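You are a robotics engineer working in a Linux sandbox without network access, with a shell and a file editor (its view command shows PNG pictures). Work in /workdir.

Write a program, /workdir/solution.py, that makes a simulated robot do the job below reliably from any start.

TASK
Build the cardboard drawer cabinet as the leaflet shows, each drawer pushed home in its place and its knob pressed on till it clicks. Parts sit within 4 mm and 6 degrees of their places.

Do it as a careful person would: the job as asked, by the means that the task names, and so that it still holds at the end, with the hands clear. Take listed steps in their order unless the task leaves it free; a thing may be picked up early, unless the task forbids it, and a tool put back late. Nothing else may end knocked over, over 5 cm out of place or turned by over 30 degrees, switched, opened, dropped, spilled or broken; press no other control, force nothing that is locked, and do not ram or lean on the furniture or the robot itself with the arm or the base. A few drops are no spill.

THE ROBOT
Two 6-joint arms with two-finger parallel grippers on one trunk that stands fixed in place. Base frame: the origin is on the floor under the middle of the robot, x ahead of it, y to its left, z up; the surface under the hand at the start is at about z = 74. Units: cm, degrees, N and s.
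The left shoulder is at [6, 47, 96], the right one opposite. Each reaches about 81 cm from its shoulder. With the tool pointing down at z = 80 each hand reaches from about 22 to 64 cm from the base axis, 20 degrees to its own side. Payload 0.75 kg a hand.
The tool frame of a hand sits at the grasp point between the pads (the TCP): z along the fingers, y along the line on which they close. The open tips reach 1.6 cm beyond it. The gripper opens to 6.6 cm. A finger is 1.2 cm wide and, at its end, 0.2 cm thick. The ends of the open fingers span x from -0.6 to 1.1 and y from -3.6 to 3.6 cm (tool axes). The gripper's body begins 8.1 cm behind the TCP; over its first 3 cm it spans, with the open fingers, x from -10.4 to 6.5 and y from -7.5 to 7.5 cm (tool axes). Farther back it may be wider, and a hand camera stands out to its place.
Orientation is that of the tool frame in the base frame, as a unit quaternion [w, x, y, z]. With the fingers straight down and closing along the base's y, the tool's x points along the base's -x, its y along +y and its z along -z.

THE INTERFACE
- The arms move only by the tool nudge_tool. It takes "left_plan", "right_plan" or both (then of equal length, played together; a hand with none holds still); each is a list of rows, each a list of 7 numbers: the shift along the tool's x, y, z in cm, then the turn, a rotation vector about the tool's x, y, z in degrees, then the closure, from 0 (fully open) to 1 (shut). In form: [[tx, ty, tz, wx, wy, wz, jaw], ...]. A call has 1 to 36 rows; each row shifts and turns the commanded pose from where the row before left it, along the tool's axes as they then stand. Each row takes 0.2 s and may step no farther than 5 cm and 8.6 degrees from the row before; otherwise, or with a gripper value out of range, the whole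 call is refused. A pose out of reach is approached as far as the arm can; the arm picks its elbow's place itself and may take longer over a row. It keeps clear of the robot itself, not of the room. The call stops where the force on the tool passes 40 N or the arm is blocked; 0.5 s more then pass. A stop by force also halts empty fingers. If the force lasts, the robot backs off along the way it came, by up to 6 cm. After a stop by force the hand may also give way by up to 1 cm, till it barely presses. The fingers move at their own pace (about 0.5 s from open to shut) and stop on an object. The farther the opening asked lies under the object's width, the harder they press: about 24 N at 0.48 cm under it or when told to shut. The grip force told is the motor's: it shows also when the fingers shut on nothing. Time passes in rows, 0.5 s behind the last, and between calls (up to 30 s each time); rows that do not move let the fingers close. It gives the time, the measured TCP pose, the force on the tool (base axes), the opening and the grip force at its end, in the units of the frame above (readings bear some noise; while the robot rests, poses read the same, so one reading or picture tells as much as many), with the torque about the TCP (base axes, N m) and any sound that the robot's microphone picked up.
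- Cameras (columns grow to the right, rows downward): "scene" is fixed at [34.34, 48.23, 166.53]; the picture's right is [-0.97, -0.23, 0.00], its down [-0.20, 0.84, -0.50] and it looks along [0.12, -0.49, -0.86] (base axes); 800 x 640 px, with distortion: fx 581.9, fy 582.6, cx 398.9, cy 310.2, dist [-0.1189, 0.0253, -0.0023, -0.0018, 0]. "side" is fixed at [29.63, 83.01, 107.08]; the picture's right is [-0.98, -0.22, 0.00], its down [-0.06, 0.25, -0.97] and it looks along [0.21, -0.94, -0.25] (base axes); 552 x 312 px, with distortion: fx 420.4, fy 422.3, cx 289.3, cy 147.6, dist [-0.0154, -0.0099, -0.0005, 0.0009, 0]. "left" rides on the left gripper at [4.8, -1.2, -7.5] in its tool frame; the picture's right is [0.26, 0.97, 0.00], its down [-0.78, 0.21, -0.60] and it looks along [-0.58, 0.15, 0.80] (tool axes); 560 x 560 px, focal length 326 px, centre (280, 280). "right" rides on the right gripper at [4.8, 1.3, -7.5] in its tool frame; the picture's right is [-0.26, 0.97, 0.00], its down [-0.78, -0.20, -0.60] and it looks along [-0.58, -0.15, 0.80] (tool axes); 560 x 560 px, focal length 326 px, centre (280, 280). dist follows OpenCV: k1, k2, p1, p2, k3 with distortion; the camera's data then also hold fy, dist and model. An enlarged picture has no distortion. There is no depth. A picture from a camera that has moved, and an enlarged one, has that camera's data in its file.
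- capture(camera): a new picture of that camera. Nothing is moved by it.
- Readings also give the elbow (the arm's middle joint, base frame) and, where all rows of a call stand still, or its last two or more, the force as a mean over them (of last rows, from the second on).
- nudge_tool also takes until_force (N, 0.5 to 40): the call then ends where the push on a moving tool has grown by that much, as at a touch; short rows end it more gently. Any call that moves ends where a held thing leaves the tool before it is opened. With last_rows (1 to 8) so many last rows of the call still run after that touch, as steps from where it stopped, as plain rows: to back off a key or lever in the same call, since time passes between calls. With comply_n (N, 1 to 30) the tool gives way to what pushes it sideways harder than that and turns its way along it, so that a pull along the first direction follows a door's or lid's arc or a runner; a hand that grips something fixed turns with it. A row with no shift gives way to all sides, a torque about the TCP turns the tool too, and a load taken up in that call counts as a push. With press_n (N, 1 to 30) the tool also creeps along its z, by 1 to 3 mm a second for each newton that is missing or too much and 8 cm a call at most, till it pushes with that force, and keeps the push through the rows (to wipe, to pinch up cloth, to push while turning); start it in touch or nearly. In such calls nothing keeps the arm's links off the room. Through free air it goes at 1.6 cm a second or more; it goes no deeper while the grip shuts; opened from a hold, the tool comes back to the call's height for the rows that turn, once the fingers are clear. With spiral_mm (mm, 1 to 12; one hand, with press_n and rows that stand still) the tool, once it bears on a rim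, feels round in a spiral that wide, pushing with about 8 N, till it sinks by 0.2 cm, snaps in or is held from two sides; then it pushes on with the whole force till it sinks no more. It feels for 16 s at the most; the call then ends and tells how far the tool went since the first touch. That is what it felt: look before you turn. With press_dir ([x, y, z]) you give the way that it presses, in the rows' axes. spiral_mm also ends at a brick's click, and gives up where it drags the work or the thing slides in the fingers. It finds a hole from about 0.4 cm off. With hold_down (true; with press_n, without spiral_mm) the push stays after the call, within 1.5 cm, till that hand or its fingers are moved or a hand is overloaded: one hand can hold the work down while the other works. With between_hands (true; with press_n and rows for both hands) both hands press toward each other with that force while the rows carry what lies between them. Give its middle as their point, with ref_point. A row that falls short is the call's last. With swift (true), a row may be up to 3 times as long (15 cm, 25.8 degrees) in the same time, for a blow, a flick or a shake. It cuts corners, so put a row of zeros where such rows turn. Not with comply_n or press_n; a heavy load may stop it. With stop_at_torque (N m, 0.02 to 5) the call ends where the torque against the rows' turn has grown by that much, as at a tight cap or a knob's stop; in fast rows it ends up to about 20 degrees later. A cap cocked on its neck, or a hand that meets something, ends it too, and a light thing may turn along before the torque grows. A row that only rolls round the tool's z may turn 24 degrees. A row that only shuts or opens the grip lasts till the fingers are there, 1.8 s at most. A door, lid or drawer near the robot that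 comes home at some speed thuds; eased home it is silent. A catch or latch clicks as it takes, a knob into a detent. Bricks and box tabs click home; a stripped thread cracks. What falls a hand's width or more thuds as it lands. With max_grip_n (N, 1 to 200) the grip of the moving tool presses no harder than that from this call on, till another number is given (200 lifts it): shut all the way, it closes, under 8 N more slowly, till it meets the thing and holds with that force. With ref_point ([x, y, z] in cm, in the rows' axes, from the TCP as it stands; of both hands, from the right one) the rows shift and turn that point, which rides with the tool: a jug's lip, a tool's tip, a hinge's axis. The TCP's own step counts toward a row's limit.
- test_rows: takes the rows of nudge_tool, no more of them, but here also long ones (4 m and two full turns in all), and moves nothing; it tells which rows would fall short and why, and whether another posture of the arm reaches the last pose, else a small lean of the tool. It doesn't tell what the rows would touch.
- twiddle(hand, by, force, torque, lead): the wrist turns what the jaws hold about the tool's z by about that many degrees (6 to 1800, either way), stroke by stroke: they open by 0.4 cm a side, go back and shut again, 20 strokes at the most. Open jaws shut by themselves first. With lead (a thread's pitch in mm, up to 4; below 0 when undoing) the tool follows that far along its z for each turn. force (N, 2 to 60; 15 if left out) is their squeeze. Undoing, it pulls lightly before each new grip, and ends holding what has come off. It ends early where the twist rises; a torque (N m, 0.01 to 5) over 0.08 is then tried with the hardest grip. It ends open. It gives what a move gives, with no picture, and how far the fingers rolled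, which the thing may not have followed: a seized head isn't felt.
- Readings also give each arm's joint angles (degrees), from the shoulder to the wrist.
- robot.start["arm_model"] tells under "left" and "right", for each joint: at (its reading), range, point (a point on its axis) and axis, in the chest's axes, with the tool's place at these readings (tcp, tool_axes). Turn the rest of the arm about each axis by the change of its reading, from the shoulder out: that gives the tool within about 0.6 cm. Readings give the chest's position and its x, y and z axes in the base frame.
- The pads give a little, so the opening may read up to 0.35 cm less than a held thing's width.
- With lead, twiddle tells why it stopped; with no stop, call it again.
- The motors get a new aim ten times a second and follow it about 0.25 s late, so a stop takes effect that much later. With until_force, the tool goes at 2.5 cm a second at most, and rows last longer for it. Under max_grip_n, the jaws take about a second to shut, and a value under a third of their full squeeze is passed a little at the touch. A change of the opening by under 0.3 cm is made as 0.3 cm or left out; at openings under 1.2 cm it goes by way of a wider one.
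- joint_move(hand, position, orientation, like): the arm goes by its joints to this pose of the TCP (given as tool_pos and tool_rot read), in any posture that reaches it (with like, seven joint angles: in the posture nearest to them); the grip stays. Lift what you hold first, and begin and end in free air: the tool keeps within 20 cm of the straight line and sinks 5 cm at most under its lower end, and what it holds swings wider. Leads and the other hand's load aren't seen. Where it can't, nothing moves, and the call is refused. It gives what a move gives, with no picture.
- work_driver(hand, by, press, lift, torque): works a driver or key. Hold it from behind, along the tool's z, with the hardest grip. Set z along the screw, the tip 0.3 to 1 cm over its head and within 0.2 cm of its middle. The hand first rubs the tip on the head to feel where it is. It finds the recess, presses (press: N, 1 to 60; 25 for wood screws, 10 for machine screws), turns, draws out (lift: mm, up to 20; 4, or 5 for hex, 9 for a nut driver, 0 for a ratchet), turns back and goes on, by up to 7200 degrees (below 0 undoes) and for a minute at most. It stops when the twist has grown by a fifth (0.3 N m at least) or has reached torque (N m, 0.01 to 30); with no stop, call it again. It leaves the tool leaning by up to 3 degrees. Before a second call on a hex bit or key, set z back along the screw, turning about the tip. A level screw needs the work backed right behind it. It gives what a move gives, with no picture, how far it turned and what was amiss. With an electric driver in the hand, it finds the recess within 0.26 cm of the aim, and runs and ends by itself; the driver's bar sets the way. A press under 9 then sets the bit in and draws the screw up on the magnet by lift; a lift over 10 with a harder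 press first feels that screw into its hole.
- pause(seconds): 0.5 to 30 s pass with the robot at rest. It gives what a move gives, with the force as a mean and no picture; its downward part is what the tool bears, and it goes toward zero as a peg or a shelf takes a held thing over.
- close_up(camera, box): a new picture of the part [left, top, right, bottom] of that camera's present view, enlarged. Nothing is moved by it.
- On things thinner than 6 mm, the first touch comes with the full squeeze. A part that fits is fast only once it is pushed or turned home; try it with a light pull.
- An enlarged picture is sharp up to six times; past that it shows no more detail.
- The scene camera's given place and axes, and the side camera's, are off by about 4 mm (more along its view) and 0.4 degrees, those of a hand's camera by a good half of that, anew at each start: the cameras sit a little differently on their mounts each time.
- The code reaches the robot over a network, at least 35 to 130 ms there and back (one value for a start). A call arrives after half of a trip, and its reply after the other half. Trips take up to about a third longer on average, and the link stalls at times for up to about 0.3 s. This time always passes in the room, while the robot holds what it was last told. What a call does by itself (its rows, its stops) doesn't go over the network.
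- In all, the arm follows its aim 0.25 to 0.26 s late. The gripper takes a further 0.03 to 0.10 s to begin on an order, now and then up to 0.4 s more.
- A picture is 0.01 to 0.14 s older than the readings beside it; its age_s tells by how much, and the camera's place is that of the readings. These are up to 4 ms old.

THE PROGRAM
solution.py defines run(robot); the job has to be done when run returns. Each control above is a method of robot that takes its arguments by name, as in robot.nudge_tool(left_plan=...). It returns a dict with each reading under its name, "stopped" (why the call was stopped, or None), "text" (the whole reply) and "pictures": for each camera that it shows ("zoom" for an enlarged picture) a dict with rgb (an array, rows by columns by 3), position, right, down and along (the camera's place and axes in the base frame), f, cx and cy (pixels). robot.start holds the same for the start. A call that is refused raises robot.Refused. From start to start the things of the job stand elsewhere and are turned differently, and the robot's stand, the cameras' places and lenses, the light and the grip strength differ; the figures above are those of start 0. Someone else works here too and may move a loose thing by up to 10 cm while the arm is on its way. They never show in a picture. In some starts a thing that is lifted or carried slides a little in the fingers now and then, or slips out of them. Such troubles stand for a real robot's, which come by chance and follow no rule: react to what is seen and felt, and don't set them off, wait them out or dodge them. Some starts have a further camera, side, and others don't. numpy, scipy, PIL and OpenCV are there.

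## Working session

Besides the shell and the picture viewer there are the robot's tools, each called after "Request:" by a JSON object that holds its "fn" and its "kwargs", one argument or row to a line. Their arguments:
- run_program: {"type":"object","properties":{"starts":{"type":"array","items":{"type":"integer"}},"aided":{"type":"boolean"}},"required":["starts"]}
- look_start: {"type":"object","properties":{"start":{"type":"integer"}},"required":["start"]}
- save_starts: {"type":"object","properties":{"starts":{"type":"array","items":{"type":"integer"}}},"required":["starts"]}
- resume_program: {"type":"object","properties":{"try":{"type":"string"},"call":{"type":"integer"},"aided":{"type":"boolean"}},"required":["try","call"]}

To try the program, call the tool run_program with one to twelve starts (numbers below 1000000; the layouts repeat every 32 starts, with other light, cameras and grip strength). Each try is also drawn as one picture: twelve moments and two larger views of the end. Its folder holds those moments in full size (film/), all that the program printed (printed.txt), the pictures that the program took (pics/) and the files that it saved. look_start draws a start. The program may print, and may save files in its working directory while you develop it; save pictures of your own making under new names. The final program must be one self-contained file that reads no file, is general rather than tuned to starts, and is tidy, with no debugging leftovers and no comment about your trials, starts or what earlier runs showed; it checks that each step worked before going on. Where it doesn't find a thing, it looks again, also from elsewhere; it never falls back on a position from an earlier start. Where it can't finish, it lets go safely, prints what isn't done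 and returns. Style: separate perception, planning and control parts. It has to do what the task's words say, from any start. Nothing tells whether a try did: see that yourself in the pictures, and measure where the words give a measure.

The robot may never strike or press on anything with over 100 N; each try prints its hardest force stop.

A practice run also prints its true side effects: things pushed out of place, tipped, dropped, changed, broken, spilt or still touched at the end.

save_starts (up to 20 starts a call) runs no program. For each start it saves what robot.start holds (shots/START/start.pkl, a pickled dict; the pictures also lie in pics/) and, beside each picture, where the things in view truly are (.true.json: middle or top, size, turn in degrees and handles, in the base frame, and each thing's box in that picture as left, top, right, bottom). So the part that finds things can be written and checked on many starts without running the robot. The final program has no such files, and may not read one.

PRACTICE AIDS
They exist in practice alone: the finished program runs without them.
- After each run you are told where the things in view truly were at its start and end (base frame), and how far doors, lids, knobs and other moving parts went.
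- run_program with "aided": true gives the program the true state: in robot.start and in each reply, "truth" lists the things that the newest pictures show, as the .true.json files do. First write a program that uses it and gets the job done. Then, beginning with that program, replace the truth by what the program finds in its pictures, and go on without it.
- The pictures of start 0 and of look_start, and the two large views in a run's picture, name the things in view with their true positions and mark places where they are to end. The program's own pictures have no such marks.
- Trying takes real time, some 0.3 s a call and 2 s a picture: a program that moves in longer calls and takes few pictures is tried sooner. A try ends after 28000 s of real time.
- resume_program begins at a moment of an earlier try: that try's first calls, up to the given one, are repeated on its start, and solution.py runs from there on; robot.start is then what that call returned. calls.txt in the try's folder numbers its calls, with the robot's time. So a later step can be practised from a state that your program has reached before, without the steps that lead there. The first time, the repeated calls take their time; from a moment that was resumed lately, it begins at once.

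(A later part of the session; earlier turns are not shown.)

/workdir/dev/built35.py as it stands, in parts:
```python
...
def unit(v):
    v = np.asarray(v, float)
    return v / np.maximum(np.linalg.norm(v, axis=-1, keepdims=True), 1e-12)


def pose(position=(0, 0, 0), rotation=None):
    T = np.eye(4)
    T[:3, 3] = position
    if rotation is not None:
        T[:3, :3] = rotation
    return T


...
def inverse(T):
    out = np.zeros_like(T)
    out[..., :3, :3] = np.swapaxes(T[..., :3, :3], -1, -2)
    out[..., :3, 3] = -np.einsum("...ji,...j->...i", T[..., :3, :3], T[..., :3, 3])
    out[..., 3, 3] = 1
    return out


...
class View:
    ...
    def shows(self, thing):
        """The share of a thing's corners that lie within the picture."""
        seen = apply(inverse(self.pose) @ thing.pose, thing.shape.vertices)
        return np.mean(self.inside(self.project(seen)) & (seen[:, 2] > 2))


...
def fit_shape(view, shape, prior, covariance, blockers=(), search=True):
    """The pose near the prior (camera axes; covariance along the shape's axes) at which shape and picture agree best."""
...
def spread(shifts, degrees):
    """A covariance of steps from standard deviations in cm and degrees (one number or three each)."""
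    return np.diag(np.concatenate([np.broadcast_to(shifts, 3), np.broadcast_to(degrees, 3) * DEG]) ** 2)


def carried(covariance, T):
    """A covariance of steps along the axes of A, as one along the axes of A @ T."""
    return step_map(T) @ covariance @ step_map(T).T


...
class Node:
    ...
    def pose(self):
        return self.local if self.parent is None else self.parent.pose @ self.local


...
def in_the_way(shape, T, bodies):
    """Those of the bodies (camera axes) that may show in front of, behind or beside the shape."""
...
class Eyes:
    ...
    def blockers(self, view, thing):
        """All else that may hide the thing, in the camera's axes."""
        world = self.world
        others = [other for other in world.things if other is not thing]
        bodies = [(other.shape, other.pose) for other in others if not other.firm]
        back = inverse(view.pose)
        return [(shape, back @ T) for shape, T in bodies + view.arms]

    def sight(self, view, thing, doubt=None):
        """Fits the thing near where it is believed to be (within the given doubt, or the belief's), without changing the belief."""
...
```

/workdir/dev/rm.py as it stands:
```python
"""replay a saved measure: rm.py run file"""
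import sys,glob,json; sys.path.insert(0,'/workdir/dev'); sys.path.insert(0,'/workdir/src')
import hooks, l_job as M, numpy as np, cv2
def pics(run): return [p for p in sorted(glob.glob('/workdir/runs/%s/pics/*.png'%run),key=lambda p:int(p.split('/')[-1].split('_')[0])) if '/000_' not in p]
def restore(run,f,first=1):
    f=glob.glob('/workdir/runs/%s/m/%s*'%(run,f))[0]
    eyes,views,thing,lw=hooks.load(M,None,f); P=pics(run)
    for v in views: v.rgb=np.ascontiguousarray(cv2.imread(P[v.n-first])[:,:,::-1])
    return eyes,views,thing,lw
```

```bash
cd /workdir; grep -A60 "inspect white drawer white drawer   t=1085" runs/036_start52/log.txt | sed '/SETBACK/q' | grep "white drawer\| deck \|surprise" | cut -c1-110; grep -A1 "SETBACK the white drawer does not sit" runs/036_start52/log.txt | grep -o "white\[.*"; awk '/^== white drawer/{n++} n==2' runs/036_start52/log.txt | grep -v "^   #.*\(plinth\|back\|roof\|deck\)\|settle\|surprise\|BELIEF" | sed 's/wall\[[^;]*; //g; s/ y0 t0//g' | cut -c1-250 | head -24
```

```text
  inspect white drawer white drawer   t=1085 call=876 real=2685
   #455 left deck s0.40 n123 c0.60 ok [-0.1  -0.02 -0.02] [ 0.2 -0.   0.1]
   #456 right deck s0.40 n251 c0.74 ok [ 0.06  0.03 -0.01] [-0.4  0.1  0.1]
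   #457 scene deck s0.47 n212 c0.65 ok [0.03 0.05 0.01] [ 0.2 -0.1  0.1]
   #458 side deck s0.61 n306 c0.67 ok [-0.   -0.01 -0.01] [-0.   0.  -0.4]
      surprise 38
      surprise 36
   #455 left white drawer s0.34 n185 c0.80 ok [-0.09  0.12 -0.02] [-0.5  0.7  0.5]
   #456 right white drawer s0.43 n194 c0.84 ok [ 0.02 -0.07  0.15] [-0.2 -0.6 -0.1]
   #457 scene white drawer s0.50 n31 c0.86 ok [ 0.02  0.18 -0.06] [ 0.3 -0.  -0.6]
      surprise 44
   #458 side white drawer s0.37 n20 c0.95 ok [-0.08  0.1  -0.04] [ 0.2  0.1 -0.4]
   #455 left white drawer s0.47 n174 c0.86 ok [-0.18  0.22 -0.57] [-1.1  5.1 -1.3]
   #456 right white drawer s0.78 n210 c0.96 ok [ 0.28 -0.21 -0.24] [ 0.6 -4.6 -0.7]
      surprise 95
   #457 scene white drawer s0.63 n49 c0.74 ok [-0.02 -0.02 -0.06] [ 0.4 -0.2 -0.3]
   #458 side white drawer s0.35 n29 c0.85 ok [ 0.04 -0.02 -0.12] [ 0.  -0.2 -0. ]
   #455 left white drawer s0.46 n172 c0.85 ok [-0.01  0.03  0.03] [-0.2  0.5  0. ]
   #456 right white drawer s0.82 n168 c0.96 ok [-0.01 -0.01 -0.74] [ 0.9  0.1 -0.7]
   #455 left white drawer s0.26 n187 c0.70 NO [-0.01  0.07  0.11] [1.9 0.1 0.4]
   #457 scene white drawer s0.72 n48 c0.67 ok [ 0.18  0.09 -0.04] [-0.6  0.  -2.9]
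   #458 side white drawer s0.34 n28 c0.88 ok [-0.04  0.04 -0.03] [-0.1 -0.  -0.1]
   #456 right white drawer s0.82 n210 c0.96 ok [-0.03 -0.04 -0.01] [-0.   0.   0.6]
!! SETBACK the white drawer does not sit in its place t=1085 call=880
white[ 6.4 -3.5 10. ] y0 t90
== white drawer t=1119 call=907 real=2769
 clear_way white drawer white drawer t=1119 call=907 real=2769
  route pick l w0.48 tilt49 c0.7 | fit l w0.48 tilt50 c0.7 0.5s
 pick white drawer  t=1119 call=907 real=2770
   #472 left white drawer s0.79 n199 c0.87 ok [-0.1  -0.15  0.07] [-1.2 -3.5  0.9]
   #473 left white drawer s0.87 n179 c0.90 ok [ 0.    0.02 -0.02] [-0.1 -0.1 -0. ]
  close_on left white drawer  t=1136 call=917 real=2793
    shut 0.36 of 0.48 off [0.02 0.   0.04]
   #474 left white drawer(held) s0.18 n119 c0.76 NO [ 0.17 -0.36 -0.24] [ 0.9 -2.  -0.3]
   #474 left white drawer(held) s0.76 n161 c0.80 ok [ 0.12 -0.26 -1.69] [-22.9 -12.    0.4]
  route fit l w0.48 tilt73 c1.3 0.3s
 fit white drawer white drawer  t=1140 call=920 real=2808
  post_watcher  white drawer  t=1144 call=921 real=2824
    watcher ['right', 'left'] [ 39. -22. 102.]
   #475 right white drawer(held) s0.15 n347 c0.37 NO [-0.12 -0.01  0.17] [0.3 0.4 0.8]
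   #476 left white drawer(held) s0.55 n163 c0.88 ok [ 0.   -0.17 -0.2 ] [-1.3 -0.2  0.2]
   #477 scene white drawer(held) s0.08 n363 c0.77 NO [-0.02  0.01  0.03] [0.3 0.1 0.7]
   #478 side white drawer(held) s0.19 n205 c0.83 NO [-0.09  0.13  0.01] [-1.3  0.1  1.3]
   #477 scene white drawer(held) s0.52 n377 c0.78 ok [-0.44  0.1  -0.81] [-19.4  -1.3   7.7]
   #475 right white drawer(held) s0.41 n381 c0.66 ok [-0.2   0.03  0.16] [0.  0.8 0.2]
   #476 left white drawer(held) s0.26 n310 c0.43 NO [ 0.03 -0.1   0.1 ] [ 0.2  0.1 -0.1]
   #478 side white drawer(held) s0.52 n219 c0.78 ok [-0.03  0.06  0.04] [ 0.1 -0.5 -0.1]
   #477 scene white drawer(held) s0.51 n376 c0.78 ok [ 0.01 -0.03 -0.01] [-0.1 -0.1 -0.1]
   #475 right white drawer(held) s0.43 n375 c0.64 ok [-0.61  0.15 -0.65] [-19.5   0.    8. ]
```

```bash
cd /workdir; grep "white drawer" runs/036_start52/log.txt | grep "^   #\|found" | head -24 | cut -c1-100; ls runs/036_start52/m | grep white | head -12 | tr '\n' ' '; cat > dev/t46.py <<'EOF'
from rm import *
run=sys.argv[1]
for f in sys.argv[2:]:
    eyes,views,thing,lw=restore(run,f); print(f,'certain',thing.certain,thing.pose[2,:3].round(1))
    for v in views:
        if v.shows(thing)<=0.1: continue
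        s=eyes.sight(v,thing); shape=thing.shape
        doubt=M.carried(M.spread(0.15,1.5),M.pose(-shape.middle))
        bl=M.in_the_way(shape,s.fit.pose,eyes.blockers(v,thing)); out=[]
        for mv in [np.eye(4),*thing.kind.lookalikes]:
            ft=M.fit_shape(v,shape,s.fit.pose@mv,doubt,bl)
            out.append('m%.1f s%.2f n%d f%.1f'%(ft.merit,ft.support,ft.count,M.unit(M.inverse(ft.pose)[:3,3])[2]))
        print('  ',v.n,v.camera,' | '.join(out))
EOF
```

```text
  found white drawer [ 39.1 -23.1  78.8] margin 2
   #1 scene white drawer wide s0.65 n325 c0.80 ok [0.15 0.2  0.25] [ 1.  -0.6 -0. ]
   #2 scene white drawer wide s0.59 n245 c0.79 ok [-0.03  0.03 -0.05] [-0.4  0.1  0.3]
   #3 scene white drawer wide s0.53 n177 c0.80 ok [0.08 0.01 0.08] [-1.5  1.2 -0.1]
   #16 right white drawer s0.90 n234 c0.91 ok [ 0.1  -0.47  0.44] [-0.  -0.  -0.5]
   #16 right white drawer s0.93 n328 c0.85 ok [-0.   -0.02  0.17] [2.7 0.  0.4]
   #285 right white drawer s0.39 n259 c0.78 ok [0.07 0.17 0.2 ] [ 0.7 -1.  -1.1]
   #285 right white drawer s0.44 n259 c0.77 ok [-0.06 -0.14  0.36] [ 0.6 -1.8 -1.8]
   #286 right white drawer s0.42 n276 c0.79 ok [0.06 0.08 0.14] [ 0.7 -0.8 -0.8]
   #286 right white drawer s0.52 n288 c0.69 ok [0.01 0.11 0.54] [-4.6 -0.1 -0.2]
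   #420 right white drawer s0.82 n186 c0.91 ok [-0.09 -0.14 -0.03] [-0.7  0.1 -0.1]
   #421 right white drawer s0.79 n198 c0.84 ok [ 0.01 -0.03 -0.02] [-1.  -0.  -0.3]
   #422 right white drawer(held) s0.91 n273 c0.88 ok [ 0.05 -0.19 -0.05] [ 0.5  2.7 -0.3]
   #423 left white drawer(held) s0.15 n382 c0.59 NO [ 0.04  0.1  -0.11] [-2.2  0.2 -0.7]
   #424 right white drawer(held) s0.71 n332 c0.88 ok [-0.03  0.02 -0.03] [-0.2  0.2 -0.1]
   #425 scene white drawer(held) s0.27 n118 c0.80 NO [ 0.01  0.05 -0.03] [-0.6  0.2 -0.6]
   #426 side white drawer(held) s0.00 n6 c0.00 -- [0. 0. 0.] [0. 0. 0.]
   #423 left white drawer(held) s0.38 n381 c0.76 ok [0.03 0.1  0.74] [-3.8 -0.1 -2.3]
   #424 right white drawer(held) s0.29 n285 c0.17 NO [ 0.25 -0.04 -0.35] [-0.8  0.1  0.3]
   #425 scene white drawer(held) s0.80 n117 c0.95 ok [0.01 0.03 0.  ] [ 0.2 -0.2  0.2]
   #423 left white drawer(held) s0.38 n381 c0.76 ok [ 0.09 -0.01  0.03] [-0.2 -0.1  0.4]
   #425 scene white drawer(held) s0.80 n117 c0.95 ok [-0.4  0.2  0.9] [-3.5 -0.8 -2.8]
   #423 left white drawer(held) s0.37 n381 c0.76 ok [ 0.49 -0.06 -0.18] [-0.3  0.4  0.5]
   #424 right white drawer(held) s0.28 n287 c0.16 NO [ 0.22 -0.03 -0.34] [-0.9  0.2  0.1]
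016_white_drawer_39.pkl 285_white_drawer_383.pkl 286_white_drawer_386.pkl 420_white_drawer_632.pkl 421_white_drawer_633.pkl 422_white_drawer_634.pkl 423_white_drawer_639.pkl 427_white_drawer_644.pkl 429_white_drawer_649.pkl 431_white_drawer_654.pkl 434_white_drawer_659.pkl 437_white_drawer_664.pkl 
```

```bash
cd /workdir/dev; OMP_NUM_THREADS=1 python t46.py 036_start52 016_white 285_white 286_white 422_white 423_white 427_white | cut -c1-130
```

```text
016_white certain False [ 0. -1. -0.]
   16 right m24.7 s0.91 n228 f0.2 | m25.6 s0.76 n340 f-0.1 | m36.5 s0.92 n329 f-0.1 | m12.8 s0.67 n227 f0.2
285_white certain True [-0.  -1.   0.1]
   285 right m1.4 s0.43 n259 f0.5 | m9.1 s0.62 n235 f-0.5 | m18.3 s0.83 n240 f-0.4 | m3.4 s0.48 n252 f0.6
286_white certain True [-0.  -1.   0.1]
   286 right m1.7 s0.44 n277 f0.5 | m10.1 s0.66 n252 f-0.5 | m18.9 s0.87 n258 f-0.4 | m3.8 s0.49 n276 f0.6
422_white certain True [-0.  -1.   0.1]
   422 right m18.0 s0.91 n273 f-0.2 | m12.6 s0.93 n187 f0.0 | m12.7 s0.90 n193 f0.3 | m12.5 s0.93 n187 f-0.0
423_white certain False [-0.  0.  1.]
   423 left m-12.3 s0.25 n382 f0.7 | m7.1 s0.50 n363 f-0.7 | m9.5 s0.55 n341 f-0.7 | m-7.3 s0.32 n402 f0.7
   424 right m13.4 s0.71 n332 f-0.2 | m7.3 s0.74 n166 f-0.0 | m7.6 s0.73 n177 f0.3 | m7.3 s0.74 n166 f0.0
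   425 scene m3.1 s0.58 n135 f0.6 | m4.4 s0.70 n117 f-0.8 | m4.6 s0.71 n117 f-0.6 | m0.9 s0.45 n157 f0.8
   426 side m0.0 s0.00 n6 f0.4 | m0.0 s0.00 n6 f-0.8 | m0.0 s0.00 n6 f-0.4 | m0.0 s0.00 n6 f0.8
427_white certain True [0. 0. 1.]
   427 left m-10.1 s0.28 n368 f0.8 | m0.8 s0.41 n345 f-0.6 | m11.1 s0.57 n332 f-0.7 | m0.6 s0.41 n394 f0.6
   428 right m9.9 s0.64 n315 f-0.2 | m5.4 s0.65 n165 f-0.0 | m5.6 s0.64 n177 f0.3 | m5.5 s0.65 n166 f0.0
```

```bash
cd /workdir; sed -n '/^== deck/,/^== upper wall 1/p' runs/036_start31/log.txt | grep -v "^   #\|settle\|surprise" | sed 's/wall\[[^;]*; //g; s/ y0 t0//g; s/turn \[[^]]*\]//' | cut -c1-150 | head -60
```

```text
== deck t=321 call=226 real=885
 clear_way deck deck t=321 call=226 real=885
  route pick r w1.49 tilt15 c0.1 | fit r w1.49 tilt14 c0.1 0.1s
 pick deck  t=321 call=226 real=885
  close_on right deck  t=331 call=233 real=897
    shut 1.38 of 1.49 off [ 0.02  0.   -0.04]
  route fit r w1.49 tilt15 c0.1 0.1s
 fit deck deck  t=334 call=236 real=904
   t=342 right STOP stopped in row 7 (right hand): the held thing left the tool; the commanded pose is now the measured one 
!! SETBACK the deck has slipped out of the right hand t=342 call=238
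  TRUTH plinth [48.6, -2.9, 75.7] -100.0 back[0.1 4.5 7.9]
  BELIEF back[ 0.09  0.11 -0.08]
== deck t=342 call=238 real=914
 hunt deck t=342 call=238 real=914
  found deck [ 54.6 -18.7  75.7] margin 12
 clear_way deck deck t=345 call=240 real=921
  route pick r w1.49 tilt8 c0.3 | fit r w1.49 tilt0 c0.3 0.2s
 pick deck  t=345 call=240 real=922
  close_on right deck  t=356 call=247 real=937
    shut 1.38 of 1.49 off [-0.04  0.   -0.1 ]
 tell_direction right t=360 call=250 real=944
  route fit r w1.49 tilt0 c0.3 0.1s
 fit deck deck  t=363 call=253 real=952
  post_watcher  deck  t=366 call=254 real=957
    watcher ['left', 'right'] [ 33.   9. 104.]
   advance from [0.04 0.03 1.15 0.  ] call=263
   advanced to [ 0.2  -0.07  0.11  0.  ]  short 0.65 asked [ 0.   -0.03  0.15]
   advance from [ 0.2  -0.07  0.11  0.  ] call=267
   advanced to [-0.05 -0.06 -0.11  0.  ]  short 0.41 asked [ 0.   -0.03 -0.12]
  inspect deck deck   t=384 call=273 real=1006
!! SETBACK the deck does not sit in its place t=384 call=277
  TRUTH plinth [48.6, -2.9, 75.7] -100.0 back[0.1 4.5 7.9]; deck[ 7.2 -0.9  8.1] y1 t0
  BELIEF back[ 0.13  0.39 -0.09]
== deck t=384 call=277 real=1013
 visit  t=384 call=277 real=1013
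 hunt knob t=388 call=279 real=1018
 visit  t=395 call=285 real=1038
  found knob [ 35.7 -27.3  76.7] margin 3
 clear_way deck deck t=404 call=287 real=1050
  route pick l w1.49 tilt30 c0.3 | fit l w1.49 tilt29 c0.3 0.2s
 pick deck  t=404 call=287 real=1050
  close_on left deck  t=420 call=296 real=1067
    shut 1.38 of 1.49 off [ 0.1   0.   -0.02]
  route fit l w1.49 tilt30 c0.3 0.1s
 fit deck deck  t=424 call=299 real=1074
  post_watcher  deck  t=425 call=300 real=1076
    watcher ['right', 'left'] [ 44. -21. 104.]
   advance from [ 0.01 -0.08  1.2   0.  ] call=316
   advanced to [-0.06 -0.02  0.06  0.  ]  short 0.16 asked [ 0.   -0.03  0.15]
   advance from [-0.06 -0.02  0.06  0.  ] call=320
   advanced to [0.15 0.1  0.06 0.  ]  short 0.11 asked [ 0.   -0.03 -0.12]
  inspect deck deck   t=453 call=326 real=1146
    built at [-0.2   0.03  7.61]
  TRUTH plinth [48.6, -2.9, 75.7] -100.0 back[0.1 4.5 7.9]; deck[ 6.3 -1.2  8.1]
  BELIEF back[ 0.22  0.38 -0.07] deck[-0.2   0.04  0.02]
== upper wall 1 t=453 call=330 real=1154
```

```bash
cd /workdir; df -h . | tail -1; wc -l src/*.py; cat solution.py; cat src/h_control.py
```

```text
/dev/vda        252G   40G   42G  50% /
   236 src/a_geometry.py
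   279 src/b_parts.py
   279 src/c_edges.py
   302 src/d_belief.py
   275 src/e1_search.py
   214 src/e2_eyes.py
   122 src/e_search.py
    94 src/f_kinematics.py
    96 src/g2_site.py
   509 src/g_planner.py
   184 src/h_control.py
   136 src/i_motion.py
   165 src/j_scout.py
   364 src/k2_fitting.py
   175 src/k_skills.py
   156 src/l_job.py
  3586 total
import sys
sys.path[:0]=['/workdir/dev']
import built35 as M, hooks
RESUME={}
def run(robot):
    t=robot.start['time_s']
    if t>1:
        ck,stop=RESUME[min(RESUME,key=lambda k:abs(k-t))]
        return hooks.run(M,robot,resume='/workdir/runs/'+ck,stop=(stop,),advances=40,limit=3000,patience=8)
    hooks.run(M,robot,advances=40,limit=5400,patience=8)
from g2_site import *  # dev

# =============================================================================
# Control, part 1: driving one arm along joint paths
# =============================================================================

ROW_SHIFT, ROW_TURN, ROW_JOINT = 4.4, 7.6 * DEG, 11 * DEG
ROW_UNITS = np.array([1, 1, 1, DEG, DEG, DEG])
STIFFNESS = np.array([70, 265, 200, 30, 110, 10]) * 100  # of the joints, in N cm a radian
MOST_LEAD, LEAST_BEND = 6 * DEG, 2.5 * DEG
LEAST_STRETCH = 24.0  # with the wrist nearer to the waist's axis, the joints' lag says little of their friction


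def read_pose(reply, side):
    w, x, y, z = reply[side + "_tool_rot"]
    return pose(reply[side + "_tool_pos"], Rotation.from_quat([x, y, z, w]).as_matrix())


def gauge(point=FINGERTIP, span=6.0, along=(0, 0, 0)):
    """Weighs a step of the tool by how far it moves a point and what lies within the span round it; a shift along a direction counts less."""
    weights = np.diag([1, 1, 1, span, span, span])
    weights[:3, :3] -= 0.65 * np.outer(along, along)
    return weights @ step_map(shift(*point))


class Friction:
    """Learns for each joint how far its command has to lead it: a bias, plus a gap in the direction of travel."""

    def __init__(self):
        self.state = np.array([[0, -0.3, 0.1, 0, -0.2, 0], [0.1, 0.7, 0.4, 0.2, 0.25, 0.35]]).T * DEG
        self.doubt = np.array([np.diag([0.3, 0.12]) ** 2 * DEG**2] * 6)

    def lead(self, sense):
        return self.state[:, 0] + sense * self.state[:, 1]

    def travel(self, angle):
        self.doubt[:, 0, 0] += min(0.012 * angle, 0.4 * DEG) ** 2 + (0.02 * DEG) ** 2
        self.doubt[:, 1, 1] += min(0.002 * angle, 0.05 * DEG) ** 2

    def upset(self):
        """Allows for a change of load."""
        self.doubt[:, 0, 0] += (0.4 * DEG) ** 2

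    def learn(self, joint, sense, lead):
        h = np.array([1, sense])
        gain = self.doubt[joint] @ h / (h @ self.doubt[joint] @ h + (0.03 * DEG) ** 2)
        self.state[joint] += gain * (lead - h @ self.state[joint])
        self.state[joint] = np.clip(self.state[joint], (-2.2 * DEG, 0.02 * DEG), (2.2 * DEG, 1.1 * DEG))
        self.doubt[joint] -= np.outer(gain, h @ self.doubt[joint])


class Link:
    """Passes calls on to the robot, keeps the arms' readings up to date, and counts the snaps that the microphone picks up."""

    def __init__(self, robot):
        self.robot, self.snaps, self.read_at = robot, 0, time.process_time()
        self.arms = {side: Arm(self, side) for side in ("left", "right")}

    def call(self, control, **arguments):
        reply = getattr(self.robot, control)(**arguments)
        self.snaps += any("heard" in line and ("snap" in line or "click" in line) for line in reply.get("text", "").splitlines())
        if "left_tool_pos" in reply:
            self.read_at = time.process_time()
            for arm in self.arms.values():
                arm.take(reply)
        return reply

    def refresh(self):
        """Takes new readings if the last are some seconds old, for the arms creep at rest."""
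        if abs(time.process_time() - self.read_at) > 1.5:
            self.call("pause", seconds=0.5)


class Arm:
    """One arm. Joint angles here are those that the motors read."""

    def __init__(self, link, side):
        self.link, self.side = link, side
        self.kinematics = Kinematics(side, link.robot.start)
        self.friction = Friction()
        self.closure, self.stopped, self.fell_short, self.adrift = 0.0, None, False, False
        self.take(link.robot.start)
        self.aim, self.sense = self.read, np.zeros(6)

    def take(self, reply):
        self.read, self.posture = read_pose(reply, self.side), reply[self.side + "_joint angles"]
        self.q = self.kinematics.refine(self.kinematics.from_reading(self.posture), self.read, reply[self.side + "_elbow"])
        self.opening = reply[self.side + "_opening"]

    def order(self, control, **arguments):
        reply = self.link.call(control, **arguments)
        self.stopped, self.fell_short = reply.get("stopped"), "out of reach" in reply.get("text", "")

    def send(self, poses, **options):
        """Commands the poses, each in as few rows as it takes. After a stop or a row out of reach, the robot has changed its aim."""
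        rows = []
        for T in poses:
            distance, angle = gap_between(self.aim, T)
            way = [blend(self.aim, T, share) for share in np.linspace(0, 1, 2 + int(max(distance / 4.9, angle / 8.4)))]
            rows += [[*map(float, step_between(A, B) / ROW_UNITS), float(self.closure)] for A, B in itertools.pairwise(way)]
            self.aim = T
        for first in range(0, len(rows), 36):
            self.order("nudge_tool", **{self.side + "_plan": rows[first : first + 36]}, **options)
            if self.stopped or self.fell_short:
                self.aim = self.read if self.stopped else self.kinematics.tool(self.q + self.friction.lead(self.sense))
                self.adrift = not self.stopped
                break

    def realign(self):
        """Tells the robot outright where to aim, since rows only say how that changes."""
        x, y, z, w = Rotation.from_matrix(self.aim[:3, :3]).as_quat().tolist()
        with contextlib.suppress(self.link.robot.Refused):
            self.order("joint_move", hand=self.side, position=self.aim[:3, 3].tolist(), orientation=[w, x, y, z], like=list(self.posture))
            self.adrift = False

    def timed(self, path, pace):
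        """Points on a joint path, one a row, that start and end gently; pace is the share of the top speed."""
        fine = [path[:1]] + [np.linspace(a, b, 2 + int(np.abs(b - a).max() / DEG))[1:] for a, b in zip(path, path[1:])]
        fine = np.concatenate(fine)
        poses = self.kinematics.tool(fine)
        steps = step_between(poses[:-1], poses[1:])
        effort = np.max([np.linalg.norm(steps[:, :3], axis=1) / ROW_SHIFT, np.linalg.norm(steps[:, 3:], axis=1) / ROW_TURN, np.abs(np.diff(fine, axis=0)).max(1) / ROW_JOINT], axis=0)
        clock = np.concatenate([[0], np.cumsum(effort / pace + 1e-9)])
        speeds = np.ones(1)
        while speeds.sum() < clock[-1]:
            rows = np.arange(len(speeds) + 1)
            speeds = np.minimum(1, 0.4 * (1 + np.minimum(rows, rows[::-1])))
        marks = np.cumsum(speeds) / speeds.sum() * clock[-1]
        return np.column_stack([np.interp(marks, clock, joint) for joint in fine.T])

    def follow(self, path, pace=1.0, free=True, **options):
        """Goes through the joint angles of the path. No row has a straight wrist, for that leaves its rolls open.
        In free air the arm's lag teaches the friction model."""
        before = self.q
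        points = self.timed(np.array([before, *path]), 0.9 * pace)
        self.friction.travel(np.abs(points[-1] - before).sum())
        commands, last = [], before
        for q in points:
            self.sense = np.clip(self.sense + (q - last) / (0.015 * DEG), -1, 1)
            commands.append(q + self.friction.lead(self.sense))
            last = q
        commands = np.array(commands)
        straight = np.flatnonzero(np.abs(commands[:-1, 4]) < LEAST_BEND)
        commands[straight, 4] = np.copysign(LEAST_BEND, commands[straight, 4])
        self.send(self.kinematics.tool([*commands, commands[-1]]), **options)
        leads = commands[-1] - self.q
        if free and not (self.stopped or self.fell_short) and np.abs(leads).max() < MOST_LEAD and self.kinematics.stretch(self.q) > LEAST_STRETCH:
            for joint in np.flatnonzero(np.abs(self.sense) == 1):
                stuck = abs(self.q[joint] - before[joint]) < 0.25 * abs(last[joint] - before[joint])
                self.friction.learn(joint, self.sense[joint], leads[joint] + stuck * self.sense[joint] * 0.08 * DEG)

    def settle(self, q, within, weights, tries=6):
        """Corrects the joints until the weighted miss is small enough; the longer that takes, the more is let pass."""
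        for attempt in range(tries + 1):
            slopes = weights @ self.kinematics.jacobian(q)
            miss = np.linalg.norm(slopes @ (q - self.q))
            if miss < within * (1 + 0.3 * attempt) or attempt == tries:
                break
            matters = np.linalg.norm(slopes, axis=0) * np.abs(q - self.q) > 0.35 * miss
            self.follow([np.where(matters, q, self.q)])
            if self.stopped or self.fell_short:
                break
        return miss

    def torques_for(self, force, q, point):
        """The joints' torques for a force at a point of the tool. The waist is weak, so the force across the arm is kept within its means."""
        T = self.kinematics.tool(q)
        levers = (T[:3, :3] @ (step_map(shift(*point)) @ self.kinematics.jacobian(q))[:3]).T
        across = unit(levers[0])
        for share in np.linspace(0, 1, 21):
            torques = levers @ (force - share * (force @ across) * across)
            if np.abs(torques / STIFFNESS).max() < MOST_LEAD:
                break
        return torques

    def bear(self, q, torques):
        """Commands the joints so far beyond q that they exert these torques if the arm is held there."""
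        self.sense = np.clip(torques / 5, -1, 1)
        goal = self.kinematics.tool(q + self.friction.lead(self.sense) + torques / STIFFNESS)
        self.send([blend(self.aim, goal, share) for share in (1 / 3, 2 / 3, 1, 1)])

    def grip(self, opening, **options):
        self.closure = float(np.clip(1 - opening / FULL_OPENING, 0, 1))
        self.send([self.aim], **options)
```

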